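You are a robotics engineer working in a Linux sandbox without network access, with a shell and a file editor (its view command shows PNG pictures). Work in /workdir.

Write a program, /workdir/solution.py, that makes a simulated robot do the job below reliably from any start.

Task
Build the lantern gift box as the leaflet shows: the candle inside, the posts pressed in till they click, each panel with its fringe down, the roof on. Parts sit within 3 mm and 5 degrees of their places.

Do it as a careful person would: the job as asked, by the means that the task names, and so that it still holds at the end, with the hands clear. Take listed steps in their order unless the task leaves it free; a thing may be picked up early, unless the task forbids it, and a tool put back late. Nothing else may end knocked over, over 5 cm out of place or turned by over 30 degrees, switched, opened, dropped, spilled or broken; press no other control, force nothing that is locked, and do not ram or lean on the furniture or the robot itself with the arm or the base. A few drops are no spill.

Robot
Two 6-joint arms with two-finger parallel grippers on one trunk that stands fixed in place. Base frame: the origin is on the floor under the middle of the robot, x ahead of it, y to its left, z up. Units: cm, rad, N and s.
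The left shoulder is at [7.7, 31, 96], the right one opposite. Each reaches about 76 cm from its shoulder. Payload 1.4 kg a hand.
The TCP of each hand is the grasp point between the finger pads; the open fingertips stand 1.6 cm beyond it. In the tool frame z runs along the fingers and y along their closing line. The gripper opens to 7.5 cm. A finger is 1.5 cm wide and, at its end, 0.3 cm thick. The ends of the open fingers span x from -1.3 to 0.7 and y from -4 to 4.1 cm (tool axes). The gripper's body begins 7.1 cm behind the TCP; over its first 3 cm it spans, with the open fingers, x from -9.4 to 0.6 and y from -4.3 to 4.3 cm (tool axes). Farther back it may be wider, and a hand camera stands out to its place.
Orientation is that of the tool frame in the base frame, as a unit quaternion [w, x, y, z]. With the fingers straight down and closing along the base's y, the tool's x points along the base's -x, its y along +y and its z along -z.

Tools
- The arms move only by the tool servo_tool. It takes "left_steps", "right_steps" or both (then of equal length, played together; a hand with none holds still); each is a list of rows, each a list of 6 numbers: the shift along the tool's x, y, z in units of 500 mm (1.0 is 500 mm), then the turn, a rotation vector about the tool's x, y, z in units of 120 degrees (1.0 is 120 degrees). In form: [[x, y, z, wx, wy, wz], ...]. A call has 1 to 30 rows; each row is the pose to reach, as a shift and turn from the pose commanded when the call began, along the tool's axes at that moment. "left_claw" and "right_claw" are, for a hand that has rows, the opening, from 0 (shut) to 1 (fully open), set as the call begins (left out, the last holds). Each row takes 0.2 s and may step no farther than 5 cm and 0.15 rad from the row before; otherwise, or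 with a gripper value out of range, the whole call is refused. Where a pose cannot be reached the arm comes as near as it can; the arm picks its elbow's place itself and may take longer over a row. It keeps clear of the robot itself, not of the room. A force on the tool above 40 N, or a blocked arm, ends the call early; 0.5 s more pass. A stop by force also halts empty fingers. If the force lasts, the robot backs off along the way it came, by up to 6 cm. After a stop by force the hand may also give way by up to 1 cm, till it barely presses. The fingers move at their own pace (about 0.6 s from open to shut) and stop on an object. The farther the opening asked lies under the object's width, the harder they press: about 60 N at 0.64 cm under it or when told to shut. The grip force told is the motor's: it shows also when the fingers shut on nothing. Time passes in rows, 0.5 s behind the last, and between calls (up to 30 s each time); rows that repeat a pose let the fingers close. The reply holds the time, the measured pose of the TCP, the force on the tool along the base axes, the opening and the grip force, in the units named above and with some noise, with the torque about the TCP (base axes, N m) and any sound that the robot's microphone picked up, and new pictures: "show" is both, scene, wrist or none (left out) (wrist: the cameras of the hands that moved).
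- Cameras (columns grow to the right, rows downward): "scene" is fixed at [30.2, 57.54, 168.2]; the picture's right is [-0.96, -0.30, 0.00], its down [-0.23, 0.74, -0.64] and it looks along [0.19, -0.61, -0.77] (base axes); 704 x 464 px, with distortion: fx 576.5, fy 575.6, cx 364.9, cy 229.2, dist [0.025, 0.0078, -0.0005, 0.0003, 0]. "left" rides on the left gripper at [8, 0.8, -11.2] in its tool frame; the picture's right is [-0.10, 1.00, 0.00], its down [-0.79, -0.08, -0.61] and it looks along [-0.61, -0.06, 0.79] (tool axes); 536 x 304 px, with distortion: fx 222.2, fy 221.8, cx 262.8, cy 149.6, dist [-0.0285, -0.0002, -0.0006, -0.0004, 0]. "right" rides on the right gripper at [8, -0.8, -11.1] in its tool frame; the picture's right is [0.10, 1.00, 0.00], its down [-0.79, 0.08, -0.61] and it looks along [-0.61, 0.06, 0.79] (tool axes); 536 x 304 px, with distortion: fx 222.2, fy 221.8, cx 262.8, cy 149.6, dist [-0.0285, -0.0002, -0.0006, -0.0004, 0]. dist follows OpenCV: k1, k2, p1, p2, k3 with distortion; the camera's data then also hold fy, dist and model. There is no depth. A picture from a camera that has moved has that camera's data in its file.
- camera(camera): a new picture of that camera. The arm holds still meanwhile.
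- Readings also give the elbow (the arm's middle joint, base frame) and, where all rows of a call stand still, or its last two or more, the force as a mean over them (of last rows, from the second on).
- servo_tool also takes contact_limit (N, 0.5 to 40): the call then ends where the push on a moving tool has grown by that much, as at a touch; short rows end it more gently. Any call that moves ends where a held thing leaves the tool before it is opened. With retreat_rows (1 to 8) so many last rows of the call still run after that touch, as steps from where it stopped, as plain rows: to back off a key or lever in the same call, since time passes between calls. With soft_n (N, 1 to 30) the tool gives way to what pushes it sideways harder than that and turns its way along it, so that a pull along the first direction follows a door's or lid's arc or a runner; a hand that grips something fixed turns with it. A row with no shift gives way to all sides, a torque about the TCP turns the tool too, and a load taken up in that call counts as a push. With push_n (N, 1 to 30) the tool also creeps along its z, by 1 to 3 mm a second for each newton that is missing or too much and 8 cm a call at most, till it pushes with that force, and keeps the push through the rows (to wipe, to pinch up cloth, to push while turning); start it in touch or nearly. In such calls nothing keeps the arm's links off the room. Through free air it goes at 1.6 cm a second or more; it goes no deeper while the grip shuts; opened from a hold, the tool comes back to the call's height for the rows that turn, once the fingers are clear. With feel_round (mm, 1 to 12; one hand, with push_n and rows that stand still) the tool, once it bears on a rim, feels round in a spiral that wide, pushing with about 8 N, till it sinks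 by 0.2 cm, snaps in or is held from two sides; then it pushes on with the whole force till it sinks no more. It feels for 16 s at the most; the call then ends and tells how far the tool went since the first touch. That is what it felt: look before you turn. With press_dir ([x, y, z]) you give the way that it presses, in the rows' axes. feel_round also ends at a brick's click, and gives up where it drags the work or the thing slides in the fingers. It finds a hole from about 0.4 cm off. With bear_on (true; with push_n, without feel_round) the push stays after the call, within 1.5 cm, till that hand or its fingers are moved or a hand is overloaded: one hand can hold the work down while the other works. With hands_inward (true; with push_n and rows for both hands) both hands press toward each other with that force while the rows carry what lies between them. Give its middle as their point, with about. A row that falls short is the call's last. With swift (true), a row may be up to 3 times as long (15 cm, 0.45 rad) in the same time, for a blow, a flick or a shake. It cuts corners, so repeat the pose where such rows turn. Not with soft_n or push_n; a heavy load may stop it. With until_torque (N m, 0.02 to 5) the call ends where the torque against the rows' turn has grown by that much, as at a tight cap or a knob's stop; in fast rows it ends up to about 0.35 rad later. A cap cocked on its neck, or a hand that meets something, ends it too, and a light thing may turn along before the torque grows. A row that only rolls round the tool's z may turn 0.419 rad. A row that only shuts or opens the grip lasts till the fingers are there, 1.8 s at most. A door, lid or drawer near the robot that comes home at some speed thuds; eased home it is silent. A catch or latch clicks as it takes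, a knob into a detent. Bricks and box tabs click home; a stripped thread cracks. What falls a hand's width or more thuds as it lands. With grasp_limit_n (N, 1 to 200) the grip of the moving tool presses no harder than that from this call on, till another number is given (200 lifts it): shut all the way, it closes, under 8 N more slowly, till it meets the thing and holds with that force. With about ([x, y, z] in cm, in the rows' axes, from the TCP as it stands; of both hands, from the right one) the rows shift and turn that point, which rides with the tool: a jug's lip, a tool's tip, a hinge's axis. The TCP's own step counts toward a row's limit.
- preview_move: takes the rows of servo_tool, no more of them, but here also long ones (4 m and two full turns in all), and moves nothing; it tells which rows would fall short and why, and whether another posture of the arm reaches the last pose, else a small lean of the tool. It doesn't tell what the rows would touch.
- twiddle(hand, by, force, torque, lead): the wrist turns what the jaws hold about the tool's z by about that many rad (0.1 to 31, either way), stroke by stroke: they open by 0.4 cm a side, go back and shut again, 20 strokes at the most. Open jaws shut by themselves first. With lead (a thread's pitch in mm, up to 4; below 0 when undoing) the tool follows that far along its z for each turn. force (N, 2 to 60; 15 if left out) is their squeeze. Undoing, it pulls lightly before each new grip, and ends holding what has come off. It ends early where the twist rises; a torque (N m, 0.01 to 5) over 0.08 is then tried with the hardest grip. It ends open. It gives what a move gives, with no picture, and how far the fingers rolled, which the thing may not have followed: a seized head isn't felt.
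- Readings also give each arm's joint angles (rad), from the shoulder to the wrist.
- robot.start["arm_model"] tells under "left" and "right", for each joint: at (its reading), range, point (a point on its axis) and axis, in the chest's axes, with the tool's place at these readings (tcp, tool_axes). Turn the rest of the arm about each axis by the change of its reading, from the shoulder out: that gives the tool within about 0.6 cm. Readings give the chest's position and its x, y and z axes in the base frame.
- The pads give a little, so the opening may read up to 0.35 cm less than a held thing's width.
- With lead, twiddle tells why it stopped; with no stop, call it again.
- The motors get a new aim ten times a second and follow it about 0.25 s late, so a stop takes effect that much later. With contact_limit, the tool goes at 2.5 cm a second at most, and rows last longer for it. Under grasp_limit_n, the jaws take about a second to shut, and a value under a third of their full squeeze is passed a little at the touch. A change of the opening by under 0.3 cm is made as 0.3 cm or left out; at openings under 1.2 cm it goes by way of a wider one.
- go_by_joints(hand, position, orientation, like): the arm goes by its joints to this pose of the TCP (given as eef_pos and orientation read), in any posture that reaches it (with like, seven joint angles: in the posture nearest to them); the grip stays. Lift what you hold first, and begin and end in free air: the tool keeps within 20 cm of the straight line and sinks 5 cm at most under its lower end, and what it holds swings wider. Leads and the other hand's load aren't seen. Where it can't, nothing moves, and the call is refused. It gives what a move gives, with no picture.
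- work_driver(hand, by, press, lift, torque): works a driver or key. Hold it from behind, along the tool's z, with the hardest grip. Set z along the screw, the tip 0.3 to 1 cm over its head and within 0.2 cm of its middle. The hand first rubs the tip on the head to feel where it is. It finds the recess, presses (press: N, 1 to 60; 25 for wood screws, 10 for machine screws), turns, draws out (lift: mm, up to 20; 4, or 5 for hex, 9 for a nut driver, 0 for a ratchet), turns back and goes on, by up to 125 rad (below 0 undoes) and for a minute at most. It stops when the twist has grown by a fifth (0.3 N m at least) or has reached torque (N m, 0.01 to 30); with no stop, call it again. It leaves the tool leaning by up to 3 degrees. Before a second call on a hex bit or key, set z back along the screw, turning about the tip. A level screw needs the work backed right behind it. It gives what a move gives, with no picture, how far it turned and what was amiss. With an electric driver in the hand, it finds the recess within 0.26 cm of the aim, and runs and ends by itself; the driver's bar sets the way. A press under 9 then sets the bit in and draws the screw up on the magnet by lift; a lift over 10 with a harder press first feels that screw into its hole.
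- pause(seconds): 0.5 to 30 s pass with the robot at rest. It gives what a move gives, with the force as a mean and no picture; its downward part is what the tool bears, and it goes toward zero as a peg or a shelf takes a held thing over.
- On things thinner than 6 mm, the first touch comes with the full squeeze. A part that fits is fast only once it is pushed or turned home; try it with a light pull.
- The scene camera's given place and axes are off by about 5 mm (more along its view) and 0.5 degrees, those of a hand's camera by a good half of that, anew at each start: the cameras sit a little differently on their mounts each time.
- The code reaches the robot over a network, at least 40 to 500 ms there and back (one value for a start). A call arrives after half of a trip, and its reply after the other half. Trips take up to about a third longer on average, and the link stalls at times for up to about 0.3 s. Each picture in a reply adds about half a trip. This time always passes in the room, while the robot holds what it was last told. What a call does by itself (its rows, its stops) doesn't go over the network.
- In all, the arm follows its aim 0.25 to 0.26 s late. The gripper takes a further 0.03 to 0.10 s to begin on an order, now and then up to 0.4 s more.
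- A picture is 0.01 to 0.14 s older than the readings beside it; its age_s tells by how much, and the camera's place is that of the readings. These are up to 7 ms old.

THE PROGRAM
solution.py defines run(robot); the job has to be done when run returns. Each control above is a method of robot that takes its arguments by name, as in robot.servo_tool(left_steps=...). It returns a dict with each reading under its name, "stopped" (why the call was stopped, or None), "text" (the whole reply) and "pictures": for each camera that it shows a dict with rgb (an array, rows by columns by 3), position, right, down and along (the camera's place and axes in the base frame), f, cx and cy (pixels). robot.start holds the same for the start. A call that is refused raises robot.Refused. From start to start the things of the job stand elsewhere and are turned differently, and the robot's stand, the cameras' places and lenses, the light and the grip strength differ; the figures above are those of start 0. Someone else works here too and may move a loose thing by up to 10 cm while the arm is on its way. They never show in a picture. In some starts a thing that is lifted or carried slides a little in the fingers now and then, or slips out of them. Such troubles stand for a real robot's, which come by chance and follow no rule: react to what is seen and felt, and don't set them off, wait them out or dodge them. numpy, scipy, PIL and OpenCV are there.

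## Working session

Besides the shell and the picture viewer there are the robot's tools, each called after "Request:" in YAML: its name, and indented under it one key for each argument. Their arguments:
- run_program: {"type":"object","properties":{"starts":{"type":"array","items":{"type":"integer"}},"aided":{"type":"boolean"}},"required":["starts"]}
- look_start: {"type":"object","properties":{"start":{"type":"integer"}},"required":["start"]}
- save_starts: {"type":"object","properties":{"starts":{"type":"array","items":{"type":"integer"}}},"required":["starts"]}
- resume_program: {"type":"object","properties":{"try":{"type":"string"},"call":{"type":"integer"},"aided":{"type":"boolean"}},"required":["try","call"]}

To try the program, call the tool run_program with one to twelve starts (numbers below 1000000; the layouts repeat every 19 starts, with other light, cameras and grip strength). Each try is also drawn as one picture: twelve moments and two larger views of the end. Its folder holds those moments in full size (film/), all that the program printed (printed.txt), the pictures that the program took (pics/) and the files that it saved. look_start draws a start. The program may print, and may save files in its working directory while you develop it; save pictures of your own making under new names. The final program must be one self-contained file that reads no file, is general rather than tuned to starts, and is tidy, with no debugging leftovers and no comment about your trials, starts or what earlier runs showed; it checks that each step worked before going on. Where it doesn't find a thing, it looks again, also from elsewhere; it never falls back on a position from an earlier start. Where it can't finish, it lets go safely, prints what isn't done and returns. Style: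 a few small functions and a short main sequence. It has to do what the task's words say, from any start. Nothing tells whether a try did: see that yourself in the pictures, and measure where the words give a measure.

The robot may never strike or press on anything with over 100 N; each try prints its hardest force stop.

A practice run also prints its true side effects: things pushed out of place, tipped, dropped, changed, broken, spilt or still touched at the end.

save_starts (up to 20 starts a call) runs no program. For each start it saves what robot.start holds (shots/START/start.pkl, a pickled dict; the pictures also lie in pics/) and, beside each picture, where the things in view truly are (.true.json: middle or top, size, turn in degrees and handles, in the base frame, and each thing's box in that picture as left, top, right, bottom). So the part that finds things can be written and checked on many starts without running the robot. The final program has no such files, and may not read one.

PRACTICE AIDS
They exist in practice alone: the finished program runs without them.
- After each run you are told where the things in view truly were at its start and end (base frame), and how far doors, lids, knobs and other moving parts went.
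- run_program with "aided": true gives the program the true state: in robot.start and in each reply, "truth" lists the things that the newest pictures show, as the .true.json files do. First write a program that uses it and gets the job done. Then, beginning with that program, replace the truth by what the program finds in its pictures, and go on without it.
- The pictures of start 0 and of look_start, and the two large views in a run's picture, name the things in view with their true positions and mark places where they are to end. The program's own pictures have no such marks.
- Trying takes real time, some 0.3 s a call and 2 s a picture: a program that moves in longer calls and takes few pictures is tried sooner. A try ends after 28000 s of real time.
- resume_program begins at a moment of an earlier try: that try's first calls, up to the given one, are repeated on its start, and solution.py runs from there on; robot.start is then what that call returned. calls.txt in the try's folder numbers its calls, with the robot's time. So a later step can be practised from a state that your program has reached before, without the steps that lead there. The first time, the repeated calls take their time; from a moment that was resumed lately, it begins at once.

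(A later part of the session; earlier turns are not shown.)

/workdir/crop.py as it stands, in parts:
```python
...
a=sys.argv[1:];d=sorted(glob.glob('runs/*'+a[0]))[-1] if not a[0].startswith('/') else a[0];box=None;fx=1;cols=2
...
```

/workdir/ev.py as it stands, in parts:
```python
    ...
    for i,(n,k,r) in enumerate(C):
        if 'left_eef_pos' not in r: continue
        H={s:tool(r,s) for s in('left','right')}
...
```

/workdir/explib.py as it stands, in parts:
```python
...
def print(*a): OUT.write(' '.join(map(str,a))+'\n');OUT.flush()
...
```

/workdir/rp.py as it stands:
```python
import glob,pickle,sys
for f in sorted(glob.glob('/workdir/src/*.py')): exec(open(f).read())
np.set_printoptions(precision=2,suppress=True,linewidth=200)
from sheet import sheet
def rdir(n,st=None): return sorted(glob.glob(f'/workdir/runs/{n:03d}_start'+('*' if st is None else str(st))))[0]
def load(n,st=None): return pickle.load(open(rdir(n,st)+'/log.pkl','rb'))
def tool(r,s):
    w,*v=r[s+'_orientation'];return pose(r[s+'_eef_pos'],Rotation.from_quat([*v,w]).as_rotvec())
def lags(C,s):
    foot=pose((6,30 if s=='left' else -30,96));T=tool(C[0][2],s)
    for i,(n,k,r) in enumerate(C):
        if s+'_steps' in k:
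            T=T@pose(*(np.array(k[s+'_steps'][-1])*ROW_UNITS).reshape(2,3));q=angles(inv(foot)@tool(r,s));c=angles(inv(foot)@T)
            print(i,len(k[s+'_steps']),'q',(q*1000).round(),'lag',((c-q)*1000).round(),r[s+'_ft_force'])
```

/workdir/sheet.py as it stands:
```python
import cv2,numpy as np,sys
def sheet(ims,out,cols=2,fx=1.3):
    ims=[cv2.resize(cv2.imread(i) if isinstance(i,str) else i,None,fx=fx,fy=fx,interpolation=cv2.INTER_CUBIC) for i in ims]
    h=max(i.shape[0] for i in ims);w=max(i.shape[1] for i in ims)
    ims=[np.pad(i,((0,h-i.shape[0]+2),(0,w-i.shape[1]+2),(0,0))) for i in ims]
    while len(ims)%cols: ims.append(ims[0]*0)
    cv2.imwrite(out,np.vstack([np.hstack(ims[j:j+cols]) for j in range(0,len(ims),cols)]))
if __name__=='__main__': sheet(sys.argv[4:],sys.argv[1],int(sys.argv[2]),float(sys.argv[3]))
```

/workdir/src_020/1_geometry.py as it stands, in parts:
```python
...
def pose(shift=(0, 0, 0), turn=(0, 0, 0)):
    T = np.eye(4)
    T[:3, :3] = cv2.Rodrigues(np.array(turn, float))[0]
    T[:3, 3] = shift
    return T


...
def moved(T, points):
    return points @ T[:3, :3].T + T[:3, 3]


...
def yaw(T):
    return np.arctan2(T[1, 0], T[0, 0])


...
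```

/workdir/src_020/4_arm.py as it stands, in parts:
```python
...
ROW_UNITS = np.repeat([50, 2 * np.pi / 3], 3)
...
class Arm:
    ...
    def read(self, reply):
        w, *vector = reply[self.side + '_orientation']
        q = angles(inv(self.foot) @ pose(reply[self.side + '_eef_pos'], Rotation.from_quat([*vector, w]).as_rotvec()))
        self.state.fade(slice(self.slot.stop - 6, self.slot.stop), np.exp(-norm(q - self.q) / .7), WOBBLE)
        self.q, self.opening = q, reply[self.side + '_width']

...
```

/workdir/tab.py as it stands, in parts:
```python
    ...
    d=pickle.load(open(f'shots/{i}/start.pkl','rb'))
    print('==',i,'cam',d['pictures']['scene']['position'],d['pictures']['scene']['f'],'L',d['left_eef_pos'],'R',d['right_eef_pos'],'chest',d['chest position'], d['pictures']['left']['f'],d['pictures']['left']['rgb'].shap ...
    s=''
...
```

```bash
cd /workdir; for s in 97:318 100:276 108:291; do echo "=== $s"; awk -v n=${s#*:} '/^PLAN/{p=($2==n)} p' runs/021_start${s%:*}/out.txt | grep -E 'PLAN|took|hover|down|end|look' | head -26 | cut -c1-120; done; grep -n "def next_seat" -A12 src_019/*.py | head -30; grep -n "def install" -A30 src_019/6*.py | head -60
```

```text
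=== 97:318
PLAN 318 t743 panel left 0.12 lean 10 install [49.2  11.11] [4.6 0. ]
  look 321 l ra0.74
  look 325 l ra0.79
  look 327 l ra0.65
  took panel 0.18 [ 0.08  0.09  0.01  0.17 -0.03  0.02]
  look 330 l st0.94 ra0.82 pa0.42 held [-0.    0.    0.01  0.01 -0.11  0.06]
  look 332 l ba0.87 st1.00 ra1.00 pa0.67 held [ 0.2  -0.01  0.35 -0.03  5.06 -0.15]
  look 335 l ba0.86 ra1.00 pa0.72 held [ 0.27 -0.01  0.38 -0.04  4.92 -0.1 ]
  hover [-0.04 -0.04 10.4  -0.09  0.35  0.08] aim [0. 0.] drift [0. 0.]
  down [-0.48 -0.02  9.75 -0.2   1.58  0.2 ]
  look 337 l ba0.89 ra1.00 pa0.91 held [ 0.33 -0.01  0.35 -0.1   4.82 -0.24]
  end [-0.4   0.04  9.81 -0.14  1.67  0.29]
  look 340 l ba0.83 ra1.00 pa0.81 held [ 0.37 -0.02  0.3  -0.08  4.68 -0.19]
  hover [ 0.11 -0.01 10.69  0.13  0.3  -0.13] aim [0. 0.] drift [-0.15 -0.01]
  down [-0.14 -0.04  9.53 -0.26  1.19  0.38]
  look 342 l ba0.83 ra1.00 pa0.93 held [ 0.39 -0.02  0.23 -0.1   4.9  -0.17]
  end [-0.06 -0.05  9.62 -0.25  0.97  0.38]
  look 345 l ba0.84 ra1.00 pa0.82 held [ 0.42 -0.01  0.17 -0.08  5.03 -0.1 ]
  hover [ 0.2   0.09 10.59 -0.21  0.05  0.25] aim [-0.06  0.05] drift [-0.23 -0.04]
  down [ 0.13 -0.01  9.59 -0.22  0.51  0.25]
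  look 347 l ba0.83 ra1.00 pa0.88 held [ 0.44 -0.01  0.11 -0.07  5.2  -0.07]
  end [ 0.18  0.03  9.67 -0.2   0.32  0.09]
  look 350 l ba0.84 ra1.00 pa0.81 held [ 0.46 -0.01  0.06 -0.05  5.27 -0.03]
  look 352 l ba0.88 ra1.00 pa0.89 held [ 0.47 -0.01  0.02 -0.03  5.27 -0.01]
  hover [ 0.08 -0.1  10.6  -0.37  0.06 -0.1 ] aim [ 0.01 -0.11] drift [-0.12 -0.07]
  down [-0.11 -0.04  9.61 -0.16  1.32 -0.15]
=== 100:276
PLAN 276 t599 panel left 0.19 lean 10 install [49.68 41.24] [4.6 0. ]
  look 279 l ra0.99
  look 281 l ra0.99
  look 283 l ra0.94
  took panel 0.22 [ 0.21 -0.01 -0.12  0.19  0.33  0.35]
  look 286 l ra0.99 pa1.00 held [-0.05  0.   -0.01  0.03 -0.44  0.06]
  look 289 l ba0.90 st1.00 ro0.97 pa0.74 held [-0.06  0.   -0.02  0.04 -0.63  0.03]
  look 293 l ba0.93 st0.98 ro1.00 pa0.77 held [-0.06  0.   -0.02  0.05 -0.68  0.01]
  look 295 l ba0.92 st1.00 ro0.99 pa0.75 held [-0.05  0.   -0.01  0.04 -0.63  0.01]
  look 297 l ba0.90 st1.00 ro1.00 pa0.76 held [-0.05  0.   -0.01  0.04 -0.64  0.01]
  look 299 l ba0.93 st1.00 ro0.97 pa0.72 held [-0.05  0.   -0.01  0.04 -0.65  0.  ]
  hover [-0.04  0.   10.52  0.14 -0.16 -0.27] aim [0. 0.] drift [0. 0.]
  down [-0.12  0.27  9.88  0.89  0.5   0.27]
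  look 301 l ba0.90 st1.00 ro0.98 pa0.83 held [-0.04  0.   -0.01  0.14 -0.74 -0.07]
  end [-0.03  0.22  9.93  0.78  0.53  0.23]
  look 304 l ba0.92 st1.00 ro1.00 pa0.77 held [-0.03  0.   -0.01  0.12 -0.84 -0.05]
  look 306 l ba0.92 st1.00 ro0.96 pa0.78 held [-0.03  0.   -0.    0.1  -0.93 -0.05]
  hover [ 0.07 -0.06 10.67  0.4  -0.29 -0.25] aim [0. 0.] drift [-0.07  0.15]
  down [ 0.11 -0.04  8.31  0.05  0.22  0.06]
  look 309 l ba0.86 st1.00 held [-0.03  0.   -0.    0.09 -0.94 -0.05]
  end [ 0.06 -0.04  0.69  0.14  0.28  0.26]
  look 313 l ba0.92 st1.00 ro0.99 pa0.76 held [ 0.03  0.01  0.03  0.14 -0.63  0.13]
  hover [-0.14 -0.04 10.62 -0.    0.11 -0.29] aim [-0.06  0.05] drift [-0.01  0.13]
  down [-0.06  0.    8.38 -0.02 -0.02  0.04]
  look 316 l ba0.86 st1.00 held [ 0.03  0.01  0.03  0.14 -0.63  0.13]
  end [-0.04 -0.01  0.61  0.32  0.16 -0.22]
=== 108:291
PLAN 291 t701 panel left 0.17 lean 10 install [50.49 22.09] [ 4.6 -0. ]
  look 294 l ra0.98
  look 296 l ra0.98
  look 298 l ra0.93
  took panel 0.20 [ 0.09 -0.01 -0.15 -0.11  0.21  0.1 ]
  look 301 l ra0.99 pa0.98 held [-0.04 -0.   -0.01  0.05 -0.49 -0.06]
  look 304 l ba0.89 st0.99 ro0.95 pa0.61 held [-0.04 -0.   -0.01  0.01 -0.51 -0.07]
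  look 307 l ba0.88 st1.00 ro0.98 pa0.66 held [-0.04  0.    0.   -0.02 -0.52 -0.1 ]
  hover [ 0.01 -0.04 10.54 -0.14  0.04 -0.39] aim [0. 0.] drift [0. 0.]
  down [-0.07 -0.03  8.34  0.07  0.28  0.11]
  look 310 l ba0.84 st0.99 ro0.88 pa0.67 held [-0.02  0.01  0.03  0.05 -0.66 -0.07]
  end [-0.07  0.03  4.05  0.68  0.43  0.24]
  look 315 l ba0.88 st0.99 ro0.94 pa0.72 held [ 0.04  0.01  0.06  0.02 -0.17  0.06]
  look 317 l ba0.89 st1.00 ro0.94 pa0.73 held [ 0.06  0.01  0.08  0.03 -0.29  0.07]
  hover [-0.01 -0.01 10.58 -0.19  0.11  0.06] aim [0. 0.] drift [-0.04 -0.02]
  down [ 0.16  0.07  9.94  1.01 -0.94  0.21]
  look 319 l ba0.88 st0.99 ro0.95 pa0.80 held [0.11 0.02 0.11 0.14 0.21 0.22]
  end [-0.    0.07  9.97  0.96 -0.47  0.21]
  look 323 l ba0.89 st1.00 ro0.95 pa0.69 held [0.12 0.02 0.12 0.1  0.1  0.2 ]
  hover [-0.04 -0.01 10.74  0.25 -0.24  0.08] aim [-0.06  0.05] drift [0.05 0.03]
  down [ 0.03 -0.05  9.91  0.73 -0.73  0.18]
  look 325 l ba0.89 st1.00 ro0.96 pa0.82 held [0.16 0.03 0.14 0.08 0.22 0.25]
  end [-0.01  0.    9.93  0.83 -0.67  0.04]
  look 328 l ba0.89 st1.00 ro0.97 pa0.70 held [0.18 0.02 0.15 0.07 0.07 0.26]
  hover [-0.19 -0.1  10.54 -0.32 -0.06  0.27] aim [ 0.01 -0.11] drift [ 0.1  -0.03]
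  down [-0.3  -0.07  8.32  0.14  0.53 -0.09]
251:def install(bench, parts, seat):
252-    """Takes the handiest of the parts to a seat in the base."""
253-    way, way_to = WAYS[parts[0].kind], None
254-    seats = [seat @ turn for turn in turns(way.symmetry)]
255-
256-    def step():
257-        nonlocal way_to
258-        if not (way_to and way_to.arm.load):
259-            way_to = plan(bench, parts, [bench.base.pose() @ each for each in seats], way.sinks + 1.5, max(way.presses, default=0))
260-            tell_plan(way_to)  #D
261-            way_to = way_to._replace(seat=min(seats, key=lambda each: norm(bench.base.pose() @ each - way_to.seat)))
262-            lift(bench, way_to)
263-        set_in(bench, way_to.arm, way_to.seat)
264-
265-    first = parts[0]
266-    if not first.parent and not within_reach(bench, first, first.pose()):
267-        bring(bench, first, (36, 24 * np.sign(first.pose()[1, 3])))
268-    persist(bench, step, bench.base, *parts)
269-
270-
271-def unload(bench, holder, seats):
272-    """Installs all parts from a holder. One that stands too far is drawn near, and pushed back by its last part."""
273-    drawn = 0 * Z
274-    for seat in seats:
275-        bench.locate(holder)
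276-        handle, *others = sorted(bench.group(holder)[1:], key=lambda part: part.pose()[0, 3])
277-        shift = nearer(bench, holder) if others else -drawn * (norm(drawn) > 3.5) * (1 - 2 / max(norm(drawn), 2))
278-        if shift.any():
279-            say('SHIFT', holder.kind, shift)  #D
280-            drawn = drawn + persist(bench, lambda: drag(bench, handle, shift), holder)
281-        install(bench, others if others and drawn.any() else [handle] + others, seat)
```

```bash
cd /workdir; cat > tr.py <<'EOF'
# tr.py run start first last : true pose of the held part in the base's frame beside the estimate
exec(open('rp.py').read())
C,S,_=load(int(sys.argv[1]),int(sys.argv[2]));a,b=map(int,sys.argv[3:5]);base=None
for n,cam,arms,T in S:
    tr=C[n][2].get('truth') or [];tr=tr.get('things',[]) if isinstance(tr,dict) else tr
    for t in tr:
        if t['name']=='lantern base': base=t
    if not a<=n<=b: continue
    held=[t for t in T if t[3]]
    if not held: continue
    kind,P=held[0][:2];mid=moved(P,Z*dict(panel=4.85,post=4.3,candle=2.8,roof=3.5,base=1.2)[kind]);B=[t[1] for t in T if t[0]=='base'][0]
    c=min([t for t in tr if kind in t['name'] and 'rack' not in t['name'] and 'stand' not in t['name']],key=lambda t:norm(t['centre']-mid),default=None)
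    if c: print(n,'est',mid-B[:3,3],'yaw %.1f tilt %.1f'%(np.degrees(yaw(P)-yaw(B))%90,np.degrees(np.arccos(P[2,2]))),'true',np.array(c['centre'])-base['centre']+(0,0,1.2),(c['yaw']-base['yaw'])%90,c['tilt'],'base',base['centre'][:2],base['yaw'],C[n-1][2]['stopped'] and C[n-1][2]['stopped'][:30])
EOF
python3 tr.py 21 97 318 356; python3 tr.py 21 100 297 335;python3 tr.py 21 108 304 345
```

```text
330 est [ 16.06 -12.74   7.47] yaw 8.8 tilt 0.3 true [ 15.7 -10.5   7.4] 9.0 1 base [32.4, 24.1] 1.0 None
332 est [-0.38  4.43 19.1 ] yaw 90.0 tilt 5.2 true [-2.3  4.4 19.4] 89.0 0 base [32.4, 24.1] 1.0 None
335 est [-0.02  4.63 17.65] yaw 0.1 tilt 0.4 true [-1.9  4.6 17.8] 0.0 5 base [32.4, 24.1] 1.0 None
337 est [ 0.23  4.55 17.06] yaw 0.3 tilt 1.7 true [-1.7  4.5 17.3] 0.0 4 base [32.4, 24.1] 1.0 None
340 est [-0.18  4.62 17.94] yaw 89.9 tilt 0.3 true [-2.1  4.6 18.2] 89.0 2 base [32.4, 24.1] 1.0 None
342 est [-0.05  4.63 16.87] yaw 0.4 tilt 1.0 true [-2.   4.6 17.1] 0.0 1 base [32.4, 24.1] 1.0 None
345 est [-0.24  4.49 17.84] yaw 0.3 tilt 0.2 true [-2.1  4.4 18.1] 0.0 1 base [32.4, 24.1] 1.0 None
347 est [-0.25  4.55 16.92] yaw 0.1 tilt 0.4 true [-2.1  4.5 17.1] 0.0 1 base [32.4, 24.1] 1.0 None
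350 est [-0.28  4.77 17.94] yaw 0.0 tilt 0.4 true [-2.1  4.7 18.1] 0.0 0 base [32.4, 24.1] 1.0 None
352 est [-0.13  4.67 17.85] yaw 89.9 tilt 0.4 true [-2.   4.6 17.9] 0.0 1 base [32.4, 24.1] 1.0 None
354 est [-0.07  4.58 16.96] yaw 89.8 tilt 1.3 true [-2.   4.5 17.1] 89.0 0 base [32.4, 24.1] 1.0 None
297 est [ 4.63 -0.15 17.99] yaw 0.3 tilt 0.2 true [ 4.6 -0.1 17.9] 0.0 1 base [33.6, 29.1] -90.0 None
299 est [ 4.59  0.09 17.77] yaw 89.7 tilt 0.2 true [ 4.6  0.1 17.7] 0.0 1 base [33.6, 29.1] -90.0 None
301 est [ 4.75  0.01 17.18] yaw 0.2 tilt 0.9 true [ 4.8  0.1 17.2] 0.0 2 base [33.6, 29.1] -90.0 None
304 est [ 4.57 -0.05 17.99] yaw 0.3 tilt 0.3 true [ 4.6  0.  17.9] 0.0 1 base [33.6, 29.1] -90.0 None
306 est [ 4.5  -0.02 17.92] yaw 89.7 tilt 0.5 true [ 4.5  0.  17.9] 0.0 1 base [33.6, 29.1] -90.0 None
309 est [ 4.55 -0.05  7.94] yaw 0.3 tilt 0.3 true [4.5 0.  7.3] 0.0 1 base [33.6, 29.1] -90.0 stopped in row 8 (left hand): 
313 est [ 4.55  0.17 17.87] yaw 89.7 tilt 0.1 true [ 4.6  0.2 17.3] 0.0 0 base [33.5, 29.1] -90.0 None
316 est [4.56 0.06 7.86] yaw 89.8 tilt 0.4 true [4.6 0.1 7.3] 0.0 0 base [33.5, 29.1] -90.0 stopped in row 8 (left hand): 
319 est [ 4.5   0.14 17.85] yaw 0.2 tilt 0.5 true [ 4.6  0.1 17.3] 1.0 0 base [33.5, 29.1] -90.0 None
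321 est [ 4.31  0.07 17.82] yaw 89.8 tilt 0.4 true [ 4.4  0.  17.3] 0.0 0 base [33.5, 29.1] -90.0 None
323 est [ 4.22  0.05 17.78] yaw 0.8 tilt 1.3 true [ 4.3  0.  17.3] 1.0 1 base [33.5, 29.1] -90.0 None
326 est [ 4.8  -0.1  17.83] yaw 89.9 tilt 0.3 true [ 4.9 -0.2 17.3] 0.0 1 base [33.5, 29.1] -90.0 None
328 est [ 4.7  -0.12 17.78] yaw 0.4 tilt 1.4 true [ 4.8 -0.2 17.3] 1.0 2 base [33.5, 29.1] -90.0 None
333 est [ 4.53  0.26 17.8 ] yaw 89.8 tilt 0.3 true [ 4.6  0.2 17.3] 0.0 1 base [33.5, 29.1] -90.0 None
304 est [ 4.53 -0.32 19.34] yaw 0.3 tilt 0.4 true [ 4.6 -0.2 18.8] 0.0 2 base [32.0, 4.3] 178.0 None
307 est [ 4.57 -0.16 17.79] yaw 89.6 tilt 0.1 true [ 4.6 -0.1 17.3] 89.0 2 base [32.0, 4.3] 178.0 None
310 est [ 4.57 -0.1  11.29] yaw 0.2 tilt 0.8 true [ 4.5  0.  10.8] 0.0 1 base [32.1, 4.3] 178.0 stopped in row 6 (left hand): 
315 est [ 4.65 -0.04 17.85] yaw 0.3 tilt 0.5 true [ 4.6  0.  17.4] 0.0 2 base [32.1, 4.3] 178.0 None
317 est [ 4.6  -0.14 17.83] yaw 0.1 tilt 0.2 true [ 4.5 -0.1 17.4] 0.0 2 base [32.1, 4.3] 178.0 None
319 est [ 4.59 -0.1  17.21] yaw 0.2 tilt 1.1 true [ 4.5 -0.2 16.9] 0.0 3 base [32.1, 4.3] 178.0 None
323 est [ 4.57 -0.08 17.99] yaw 0.1 tilt 0.3 true [ 4.5 -0.2 17.6] 0.0 3 base [32.1, 4.3] 178.0 None
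325 est [ 4.53 -0.07 17.18] yaw 0.0 tilt 1.1 true [ 4.4 -0.2 16.8] 0.0 3 base [32.1, 4.3] 178.0 None
328 est [ 4.53  0.05 17.79] yaw 0.3 tilt 0.3 true [ 4.4 -0.1 17.5] 1.0 3 base [32.1, 4.3] 178.0 None
331 est [ 4.59  0.14 11.81] yaw 0.0 tilt 1.1 true [ 4.5 -0.1 11.4] 0.0 2 base [32.1, 4.4] 179.0 stopped in row 6 (left hand): 
335 est [ 4.71 -0.16 17.77] yaw 0.0 tilt 0.4 true [ 4.7 -0.4 17.5] 0.0 2 base [32.1, 4.4] 178.0 None
337 est [ 4.61 -0.12 17.18] yaw 0.3 tilt 0.6 true [ 4.6 -0.4 16.9] 1.0 3 base [32.1, 4.4] 178.0 None
340 est [ 4.56  0.02 17.85] yaw 89.8 tilt 0.1 true [ 4.5 -0.4 16.9] 0.0 4 base [32.1, 4.4] 178.0 None
342 est [ 4.53  0.08 17.63] yaw 89.7 tilt 1.5 true [ 4.5 -0.3 16.8] 0.0 5 base [32.1, 4.3] 178.0 None
345 est [ 4.53 -0.21 17.8 ] yaw 0.1 tilt 0.2 true [ 4.5 -0.5 16.9] 1.0 4 base [32.1, 4.3] 178.0 None
```

```bash
cd /workdir; cat crop.py; for s in 97:318 100:276 108:291; do echo "=== $s"; awk -v n=${s#*:} '/^PLAN/{p=($2==n)} p' runs/021_start${s%:*}/out.txt | grep -E 'trials|look' | sed 's/held.*//' | head -26 | paste -sd' ' | tr -s ' '; done; python3 - <<'EOF'
import cv2,numpy as np
L=[('97',327),('97',330),('100',313),('108',304)]
ims=[cv2.imread(f'/workdir/runs/021_start{s}/o{n:03d}.jpg') for s,n in L]
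cv2.imwrite('/workdir/v/a.png',np.vstack([np.hstack(ims[:2]),np.hstack(ims[2:])]))
EOF
```

```text
# crop.py folder n1 n2 ... [box x0 y0 x1 y1] [fx f] : sheet of overlays, upright
import sys,cv2,glob,numpy as np
from sheet import sheet
a=sys.argv[1:];d=sorted(glob.glob('runs/*'+a[0]))[-1] if not a[0].startswith('/') else a[0];box=None;fx=1;cols=2
if 'box' in a: i=a.index('box');box=list(map(int,a[i+1:i+5]));del a[i:i+5]
if 'fx' in a: i=a.index('fx');fx=float(a[i+1]);del a[i:i+2]
if 'cols' in a: i=a.index('cols');cols=int(a[i+1]);del a[i:i+2]
ims=[]
for n in a[1:]:
    im=cv2.imread(f'{d}/o{int(n):03d}.jpg')
    if im.shape[0]==456: im=im[::-1,::-1]
    if box: im=im[box[1]:box[3],box[0]:box[2]]
    im=np.ascontiguousarray(im);cv2.putText(im,n,(3,14),0,.5,(0,255,255),1);ims.append(im)
sheet(ims,'v/a.png',cols,fx)
=== 97:318
 look 321 l ra0.74 look 325 l ra0.79 look 327 l ra0.65 trials [0.42 0.3 ] look 330 l st0.94 ra0.82 pa0.42 trials [0.5 0.67] look 332 l ba0.87 st1.00 ra1.00 pa0.67 trials [0.72 0.83] look 335 l ba0.86 ra1.00 pa0.72 trials [0.91] look 337 l ba0.89 ra1.00 pa0.91 trials [0.81 0.82] look 340 l ba0.83 ra1.00 pa0.81 trials [0.93] look 342 l ba0.83 ra1.00 pa0.93 trials [0.82 0.83] look 345 l ba0.84 ra1.00 pa0.82 trials [0.88 0.89] look 347 l ba0.83 ra1.00 pa0.88 trials [0.81 0.85] look 350 l ba0.84 ra1.00 pa0.81 trials [0.89] look 352 l ba0.88 ra1.00 pa0.89 trials [0.88 0.91] look 354 l ba0.84 ra1.00 pa0.88 trials [0.93]
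=== 100:276
 look 279 l ra0.99 look 281 l ra0.99 look 283 l ra0.94 trials [1.] look 286 l ra0.99 pa1.00 trials [0.74 0.74] look 289 l ba0.90 st1.00 ro0.97 pa0.74 trials [0.77 0.8 ] look 293 l ba0.93 st0.98 ro1.00 pa0.77 trials [0.75 0.79] look 295 l ba0.92 st1.00 ro0.99 pa0.75 trials [0.76 0.76] look 297 l ba0.90 st1.00 ro1.00 pa0.76 trials [0.72 0.78] look 299 l ba0.93 st1.00 ro0.97 pa0.72 trials [0.83 0.84] look 301 l ba0.90 st1.00 ro0.98 pa0.83 trials [0.77 0.77] look 304 l ba0.92 st1.00 ro1.00 pa0.77 trials [0.78 0.81] look 306 l ba0.92 st1.00 ro0.96 pa0.78 look 309 l ba0.86 st1.00 trials [0.76 0.8 ] look 313 l ba0.92 st1.00 ro0.99 pa0.76 look 316 l ba0.86 st1.00 trials [0.79 0.77]
=== 108:291
 look 294 l ra0.98 look 296 l ra0.98 look 298 l ra0.93 trials [0.98] look 301 l ra0.99 pa0.98 trials [0.61 0.61] look 304 l ba0.89 st0.99 ro0.95 pa0.61 trials [0.66 0.79] look 307 l ba0.88 st1.00 ro0.98 pa0.66 trials [0.67 0.72] look 310 l ba0.84 st0.99 ro0.88 pa0.67 trials [0.72 0.82] look 315 l ba0.88 st0.99 ro0.94 pa0.72 trials [0.73 0.8 ] look 317 l ba0.89 st1.00 ro0.94 pa0.73 trials [0.8 0.78] look 319 l ba0.88 st0.99 ro0.95 pa0.80 trials [0.69 0.76] look 323 l ba0.89 st1.00 ro0.95 pa0.69 trials [0.82 0.8 ] look 325 l ba0.89 st1.00 ro0.96 pa0.82 trials [0.7 0.68] look 328 l ba0.89 st1.00 ro0.97 pa0.70 trials [0.73 0.76] look 331 l ba0.80 st0.99 ro0.94 pa0.73 trials [0.68 0.67]
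```

View /workdir/v/a.png

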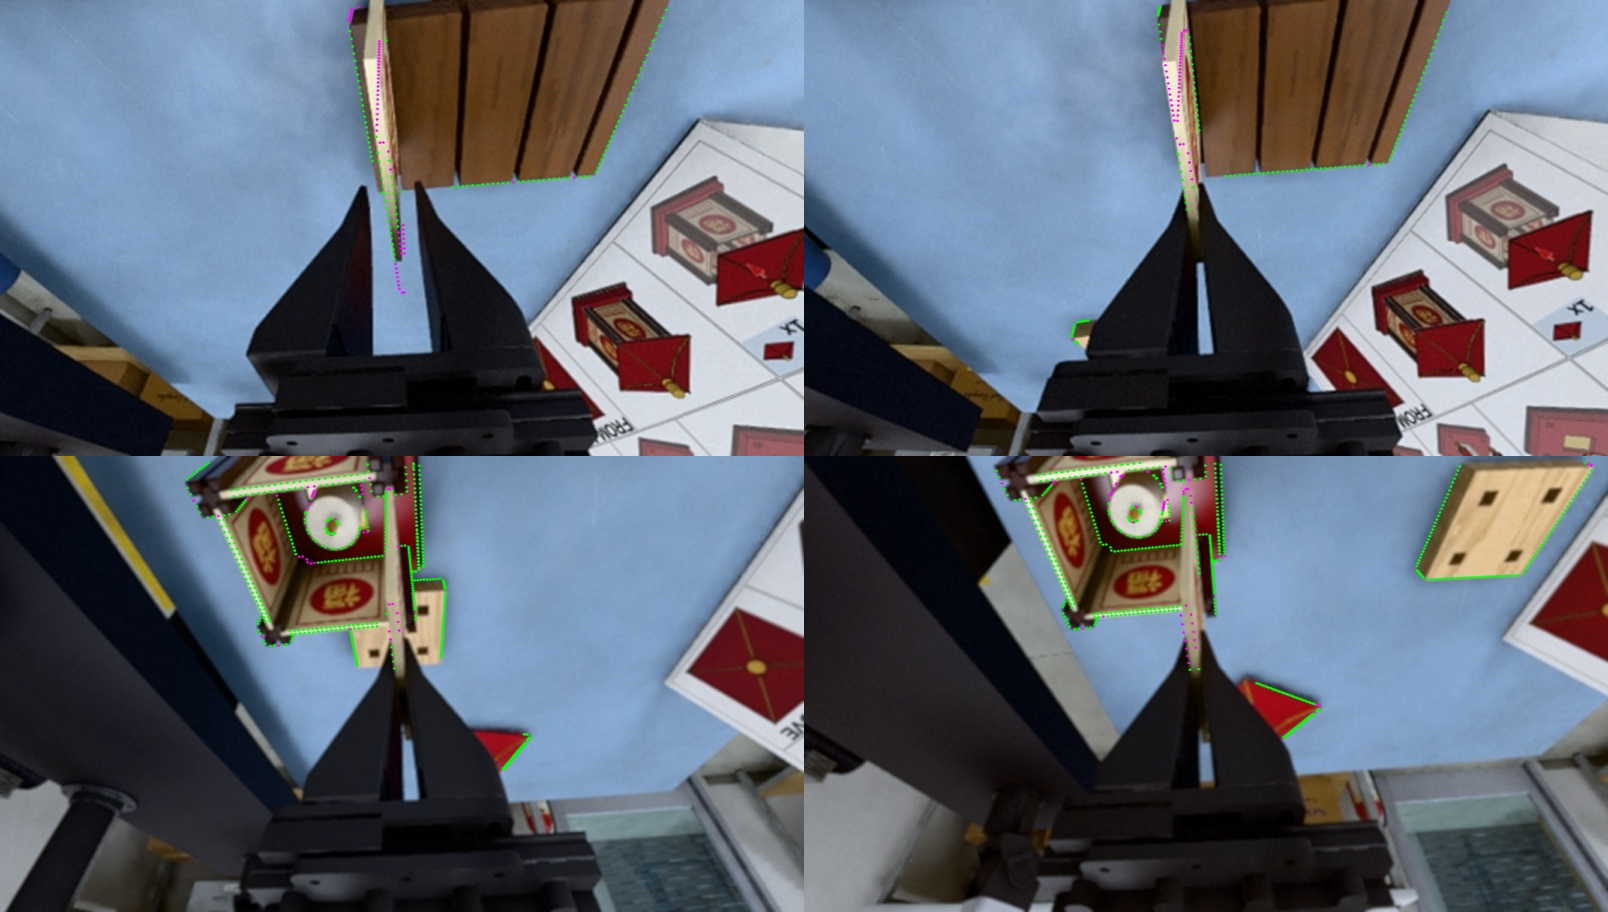

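```bash
cd /workdir; cat > tk.py <<'EOF'
# tk.py run start first last : true rack and front panel, in the rack's frame
exec(open('rp.py').read())
C,S,_=load(int(sys.argv[1]),int(sys.argv[2]));a,b=map(int,sys.argv[3:5]);R=None
for n,cam,arms,T in S:
    tr=C[n][2].get('truth') or [];tr=tr.get('things',[]) if isinstance(tr,dict) else tr
    for t in tr:
        if t['name']=='panel rack': R=t
    if not a<=n<=b or not R: continue
    F=pose(R['centre'],Z*np.radians(R['yaw']));P=[moved(inv(F),np.array(t['centre'])) for t in tr if t['name']=='lantern panel'];P=[p for p in P if norm(p[:2])<8]
    E=[t[1] for t in T if t[0]=='rack'][0];Q=[moved(inv(E),t[1][:3,3]) for t in T if t[0]=='panel'];Q=[p for p in Q if norm(p[:2])<8]
    print(n,R['centre'][:2],R['yaw'],'true',*[p[:2].round(1) for p in P],'est',*[p[:2].round(1) for p in Q])
EOF
python3 tk.py 21 97 220 327; echo;  python3 tk.py 21 95 184 295 | awk 'NR%2==1'; for s in 95:54 109:56; do awk -v n=${s#*:} '/^PLAN/{p=($2==n)} p' runs/021_start${s%:*}/out.txt | cut -c1-120; done
```

```text
220 [56.6, 12.6] -81.0 true [-2.4 -5.4] [ 0.  -1.8] [-0.   1.8] [-0.   5.6] est [-0.  -5.5] [-0.  -1.9] [-0.   1.8] [0.  5.5]
226 [56.6, 12.6] -81.0 true [-2.4 -5.4] [ 0.  -1.8] [-0.   1.8] [-0.   5.6] est [-0.  -5.5] [-0.  -1.9] [-0.   1.8] [0.  5.5]
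228 [56.6, 12.6] -81.0 true [-2.4 -5.4] [ 0.  -1.8] [-0.   1.8] [-0.   5.6] est [-0.  -5.5] [-0.  -1.9] [-0.   1.8] [0.  5.5]
230 [56.6, 12.6] -81.0 true [-2.4 -5.4] [ 0.  -1.8] [-0.   1.8] [-0.   5.6] est [-0.  -5.5] [-0.  -1.9] [-0.   1.8] [0.  5.5]
236 [46.6, 10.8] -81.0 true [-2.3 -5.7] [ 0.  -1.8] [0.  1.9] [-0.   5.6] est [-0.  -5.5] [-0.  -1.9] [-0.   1.8] [0.1 5.5]
239 [46.6, 10.8] -81.0 true [-2.3 -5.7] [ 0.  -1.8] [0.  1.9] [-0.   5.6] est [-0.  -5.5] [-0.  -1.9] [-0.   1.8] [-0.   5.5]
241 [46.6, 10.8] -81.0 true [-2.3 -5.7] [ 0.  -1.8] [0.  1.9] [-0.   5.6] est [-0.  -5.5] [-0.  -1.9] [-0.   1.8] [0.  5.5]
243 [46.6, 10.8] -81.0 true [-2.3 -5.7] [ 0.  -1.8] [0.  1.9] [-0.   5.6] est [-0.  -5.5] [-0.  -1.9] [-0.   1.8] [0.  5.5]
246 [46.6, 10.8] -81.0 true [-2.3 -5.7] [-0.1 -1.8] [0.  1.9] [-0.   5.6] est [-0.  -5.5] [-0.  -1.9] [0.1 1.8] [0.  5.5]
248 [46.6, 10.8] -81.0 true [-2.3 -5.7] [0.  1.9] [-0.   5.6] est [-0.  -5.5] [-0.  -1.9] [0.  5.5]
252 [46.6, 10.8] -81.0 true [-2.3 -5.7] [0.  1.9] [-0.   5.6] est [-0.  -5.5] [-0.  -1.9] [0.  5.5]
254 [46.6, 10.8] -81.0 true [-2.3 -5.7] [0.  1.9] [-0.   5.6] est [-0.  -5.6] [-0.  -1.9] [0.  5.5]
257 [46.6, 10.8] -81.0 true [-2.3 -5.7] [0.  1.9] [-0.   5.6] est [-0.  -5.6] [-0.  -1.9] [0.  5.5]
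260 [46.6, 10.8] -81.0 true [-2.3 -5.7] [0.  1.9] [-0.   5.6] est [-0.  -5.6] [-0.  -1.9] [0.  5.5]
263 [46.6, 10.8] -81.0 true [-2.3 -5.7] [0.  1.9] [-0.   5.6] est [-0.  -5.6] [-0.  -1.9] [0.  5.5]
265 [46.6, 10.8] -81.0 true [-2.3 -5.7] [0.  1.9] [-0.   5.6] est [-0.  -5.6] [-0.  -1.9] [0.  5.5]
267 [46.6, 10.8] -81.0 true [-2.3 -5.7] [0.  1.9] [-0.   5.6] est [-0.  -5.6] [-0.  -1.9] [0.  5.5]
270 [46.5, 10.8] -81.0 true [-2.3 -5.7] [-0.   1.8] [-0.   5.6] est [-0.  -5.6] [ 0.1 -1.7] [0.  5.5]
272 [46.5, 10.8] -81.0 true [-2.3 -5.7] [-0.   5.6] est [-0.  -5.6] [0.  5.5]
276 [46.5, 10.8] -81.0 true [-2.3 -5.7] [-0.   5.6] est [-0.  -5.6] [0.  5.5]
278 [46.5, 10.8] -81.0 true [-2.3 -5.7] [-0.   5.6] est [-0.  -5.6] [0.  5.5]
281 [46.5, 10.8] -81.0 true [-2.3 -5.7] [-0.   5.6] est [-0.  -5.6] [0.  5.5]
284 [46.5, 10.8] -81.0 true [-2.3 -5.7] [-0.   5.6] est [-0.  -5.6] [0.  5.5]
287 [46.5, 10.8] -81.0 true [-2.3 -5.7] [-0.   5.6] est [-0.  -5.6] [0.  5.5]
290 [46.5, 10.8] -81.0 true [-2.3 -5.7] [-0.   5.6] est [-0.  -5.6] [0.  5.5]
292 [46.5, 10.8] -81.0 true [-2.3 -5.7] [-0.   5.6] est [-0.  -5.6] [0.  5.5]
295 [46.5, 10.7] -81.0 true [-2.4 -5.7] [-0.2  5.3] est [ 0.1 -5.3] [0.  5.5]
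297 [46.5, 10.7] -81.0 true [-2.4 -5.7] est [0.  5.5]
299 [46.5, 10.7] -81.0 true [-2.4 -5.7] est [0.  5.5]
302 [46.5, 10.7] -81.0 true [-2.4 -5.7] est [0.  5.5]
305 [46.5, 10.7] -81.0 true [-2.4 -5.7] est [0.  5.5]
308 [46.5, 10.7] -81.0 true [-2.4 -5.7] est [0.  5.5]
310 [46.5, 10.7] -81.0 true [-2.4 -5.7] est [0.  5.5]
312 [46.5, 10.7] -81.0 true [-2.4 -5.7] est [0.  5.5]
318 [54.2, 12.0] -80.0 true [-2.5 -5.5] est [0.1 5.5]
321 [54.2, 12.0] -80.0 true [-2.5 -5.5] est [0.1 5.5]
325 [54.2, 12.0] -80.0 true [-2.5 -5.5] est [0.1 5.5]
327 [54.2, 12.0] -80.0 true [-2.5 -5.5] est [0.1 5.5]

184 [50.9, 20.7] -121.0 true [ 0.1 -5.3] [ 0.1 -1.8] [0.  1.9] [0.  5.6] est [ 0.  -5.6] [-0.  -1.9] [0.  1.8] [0.  5.5]
191 [50.9, 20.7] -121.0 true [ 0.1 -5.3] [ 0.1 -1.8] [0.  1.9] [0.  5.6] est [ 0.  -5.6] [-0.  -1.9] [0.  1.8] [0.  5.5]
199 [47.9, 22.6] -120.0 true [-0.  -5.6] [ 0.  -1.8] [0.1 1.9] [0.1 5.6] est [ 0.  -5.6] [-0.  -1.9] [0.  1.8] [0.1 5.5]
205 [47.9, 22.6] -120.0 true [-0.  -5.6] [ 0.  -1.8] [0.1 1.9] [0.1 5.6] est [ 0.  -5.6] [-0.  -1.9] [0.  1.8] [0.  5.5]
210 [47.9, 22.6] -120.0 true [-0.  -5.6] [ 0.1 -1.9] [0.1 1.8] [0.  5.6] est [-0.  -5.6] [-0.  -1.9] [0.  1.9] [0.  5.5]
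214 [47.9, 22.6] -120.0 true [-0.  -5.6] [0.1 1.8] [0.  5.6] est [ 0.  -5.6] [-0.  -1.9] [0.  5.5]
219 [47.9, 22.6] -120.0 true [-0.  -5.6] [0.1 1.8] [0.  5.6] est [ 0.  -5.6] [-0.  -1.9] [0.  5.5]
225 [47.9, 22.6] -120.0 true [-0.  -5.6] [0.1 1.8] [0.  5.6] est [ 0.  -5.6] [-0.  -1.9] [0.  5.5]
229 [47.9, 22.6] -120.0 true [-0.  -5.6] [0.1 1.8] [0.  5.6] est [-0.  -5.6] [-0.  -1.9] [0.  5.5]
235 [47.8, 22.6] -120.0 true [-0.1 -5.5] [0.  5.6] est [-0.  -5.6] [0.  5.5]
241 [47.8, 22.6] -120.0 true [-0.1 -5.5] [0.  5.6] est [-0.  -5.6] [0.  5.5]
247 [47.8, 22.6] -120.0 true [-0.1 -5.5] [0.  5.6] est [-0.  -5.6] [0.  5.5]
254 [47.8, 22.6] -120.0 true [-0.1 -5.5] [0.  5.6] est [-0.  -5.6] [0.  5.5]
258 [47.8, 22.6] -120.0 true [-0.1 -5.5] [0.  5.6] est [-0.  -5.6] [0.  5.5]
263 [47.8, 22.6] -120.0 true [-0.  -5.6] est [0.  5.5]
269 [47.8, 22.6] -120.0 true [-0.  -5.6] est [0.  5.5]
275 [47.8, 22.6] -120.0 true [-0.  -5.6] est [0.  5.5]
280 [47.8, 22.6] -120.0 true [-0.  -5.6] est [0.  5.5]
289 [49.0, 21.6] -120.0 true [ 0.  -5.4] est [0.  5.5]
293 [49.0, 21.6] -120.0 true [ 0.  -5.4] est [0.  5.5]
PLAN 54 t140 candle left 0.18 lean 10 install [36.96 23.79] [ 0. -0.]
  look 57 l ba0.97 st0.97 ra0.98 ca0.97
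  settle 58 x1 0.19
  look 59 l ba0.96 st0.97 ra0.96 ca0.99
  look 61 l ba0.92 st0.93 ra0.95 ca0.94
TROUBLE the candle is not between the fingers
  look 64 l ba0.99 st1.00 ra0.91 ca0.98
PLAN 56 t162 candle left 0.18 lean 10 install [37.02 23.86] [0. 0.]
  look 59 l ba0.93 st1.00 ra0.95 ca0.94
  settle 60 x1 0.20
  look 61 l ba0.90 st0.99 ra0.95 ca0.98
  look 63 l ba0.84 st0.98 ra0.72 ca0.82
TROUBLE the candle is not between the fingers
  look 66 l ba0.96 st0.99 ra0.89 ca0.88
```

```bash
cd /workdir; python3 - <<'EOF'
exec(open('rp.py').read())
C,S,_=load(21,97);prev=None
for i,(n,k,r) in enumerate(C[:221]):
    tr=r.get('truth') or [];tr=tr.get('things',[]) if isinstance(tr,dict) else tr
    P=sorted([t['centre'] for t in tr if t['name']=='lantern panel'])
    if P and P[0][0]<54 and (prev is None or norm(np.subtract(P[0],prev))>.15): print(i,P[0],r.get('left_eef_pos'),r.get('right_eef_pos'));prev=P[0]
for st,ns in((95,(57,59,61)),(109,(59,61,63))):
    C,S,_=load(21,st)
    for n,cam,arms,T in S:
        if n in ns:
            c=[t[1] for t in T if t[0]=='candle'][0];print(st,n,'candle in tool',(inv(arms[0][1])@c@pose(3.1*Z))[:3,3],C[n][2]['left_eef_pos'],C[n][2]['left_ft_force'],[t['centre'] for t in C[n][2]['truth'] if 'candle' in t['name']],c[:3,3])
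EOF
python3 crop.py 021_start95 59 61 fx 0.8
```

```text
0 [52.1, 11.5, 79.6] [29.2, 41.33, 96.11] [29.9, -25.81, 101.73]
28 [50.7, 14.1, 79.6] [20.84, 51.56, 99.82] [26.58, 23.49, 79.42]
44 [50.9, 14.1, 79.7] [44.08, 10.93, 78.28] [21.76, -53.56, 101.37]
95 57 candle in tool [ 0.92 -0.03  4.8 ] [37.24, 24.65, 81.99] [-0.8, 0.3, 0.5] [[37.3, 24.6, 76.8]] [37.02 23.76 74.  ]
95 59 candle in tool [1.06 0.03 4.81] [37.38, 24.56, 82.04] [0.3, 0.2, -0.3] [[37.3, 24.6, 76.8]] [37.04 23.75 74.  ]
95 61 candle in tool [0.96 0.31 1.08] [37.89, 24.32, 78.33] [-3.8, 1.4, 9.3] [[37.3, 24.6, 76.8]] [37.01 23.75 74.  ]
109 59 candle in tool [1.34 0.07 5.2 ] [37.54, 23.68, 82.04] [-0.5, -0.3, 0.2] [[37.1, 23.9, 76.8]] [37.06 23.86 74.  ]
109 61 candle in tool [ 1.11 -0.07  5.08] [37.34, 23.81, 81.9] [0.0, 1.0, 0.0] [[37.1, 23.9, 76.8]] [37.08 23.87 74.  ]
109 63 candle in tool [0.92 0.27 0.59] [37.93, 23.53, 77.41] [-4.3, -0.5, 5.2] [[37.1, 23.9, 76.8]] [37.07 23.87 74.  ]
```

View /workdir/v/a.png

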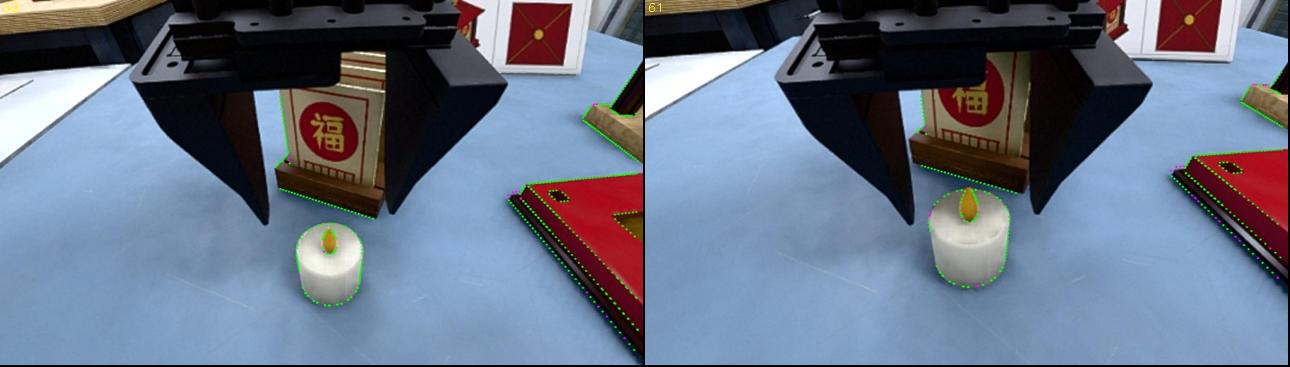

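```bash
cd /workdir; python3 - <<'EOF'
exec(open('rp.py').read())
for run,st,ns in((21,95,(61,)),(21,109,(63,)),(19,95,(62,72))):
    C,S,_=load(run,st)
    for n,cam,arms,T in S:
        if n in ns:
            P=sorted([t[1] for t in T if t[0]=='panel'],key=lambda p:p[0,3])[0]
            print(st,n,arms[0][0],C[n][2]['left_ft_force'],*[moved(inv(arms[0][1])@P,np.array([x,0,9.7])) for x in(-4.05,0,4.05)])
C,S,_=load(21,97)
for i in range(24,32):
    n,k,r=C[i];print(i,len(k.get('right_steps',[])),r['right_eef_pos'],r['right_ft_force'],r['right_width'],r['stopped'],[(t['centre'],t['yaw'],t['tilt']) for t in r.get('truth',[]) if 'base' in t['name']])
k=C[28][1];T=tool(C[27][2],'right')
for row in k['right_steps'][::2]: print((T@pose(*(np.array(row)*ROW_UNITS).reshape(2,3)))[:3,3],end=' ')
EOF
sed -n 1,200p runs/021_start97/out.txt | awk '/^PLAN/{p=($2==16)} p' | cut -c1-150; python3 crop.py 021_start97 27 34 fx 0.8
```

```text
95 61 6.48 [-3.8, 1.4, 9.3] [-7.18 -4.16 -4.79] [-9.17 -0.65 -4.42] [-11.17   2.85  -4.05]
109 63 6.47 [-4.3, -0.5, 5.2] [-8.8   4.53 -4.99] [-10.62   8.12  -4.61] [-12.44  11.72  -4.22]
95 62 6.48 [-2.2, 0.1, 7.0] [-6.92 -4.06 -4.85] [-8.89 -0.54 -4.5 ] [-10.85   2.98  -4.15]
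95 72 6.48 [-1.8, 0.3, 9.2] [-6.73 -4.13 -4.77] [-8.65 -0.58 -4.38] [-10.57   2.96  -4.  ]
24 2 [51.59, -2.22, 77.82] [1.5, 1.0, 1.3] 5.99 None [([52.3, -7.2, 75.2], -86.0, 0)]
25 1 [51.58, -2.38, 77.78] [0.3, 0.5, 2.0] 4.07 None [([52.3, -7.1, 75.2], -86.0, 0)]
26 4 [50.78, -2.61, 78.18] [3.0, 1.0, -2.9] 4.07 None [([51.4, -7.4, 75.5], -86.0, 2)]
27 1 [50.77, -2.63, 78.13] [0.8, -0.8, -2.4] 4.07 None [([51.4, -7.4, 75.5], -86.0, 2)]
28 27 [26.58, 23.49, 79.42] [-0.1, -1.2, -0.9] 4.07 None [([31.8, 22.9, 75.8], 0.0, 3)]
29 7 [26.61, 23.74, 78.8] [-0.5, -1.0, 0.2] 4.07 None [([31.7, 23.3, 75.3], 1.0, 1)]
30 7 [27.14, 23.96, 78.8] [-0.3, 1.0, -0.4] 4.07 None [([32.2, 23.5, 75.3], 1.0, 1)]
31 7 [27.12, 24.35, 79.28] [1.9, 2.8, -1.9] 4.07 None [([32.3, 23.9, 75.7], 1.0, 1)]
[50.85 -2.62 81.17] [50.98 -2.61 87.21] [50.15 -0.55 88.79] [48.15  3.47 88.93] [45.79  7.31 89.09] [43.1  10.95 89.26] [40.08 14.36 89.44] [36.74 17.52 89.62] [33.12 20.4  89.81] [29.21 22.98 90.01] [27.13 24.18 88.63] [27.05 24.24 85.64] [26.96 24.27 82.64] [26.87 24.3  79.62] PLAN 16 t45 base right -0.21 lean 30 carry [52.79 -7.48] [33. 24.]
  look 19 r ba0.99 ra0.93
  settle 20 x1 0.25
  look 21 r ba0.99 ra0.95
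  look 23 r ba0.97 ra0.96
  took base 4.07 [ 0.51 -0.04  0.29  0.22  1.09  0.35]
    trials [0.97]
  look 27 r ba0.97 ra0.96 held [-0.01  0.   -0.    0.12 -0.63  0.24]
  settle 31 x3 0.24
  look 35 r ba1.00[ WARN:0@0.011] global loadsave.cpp:275 findDecoder imread_('runs/021_start97/o034.jpg'): can't open/read file: check file path/integrity
Traceback (most recent call last):
  File "/workdir/crop.py", line 11, in <module>
    if im.shape[0]==456: im=im[::-1,::-1]
       ^^^^^^^^
AttributeError: 'NoneType' object has no attribute 'shape'
```

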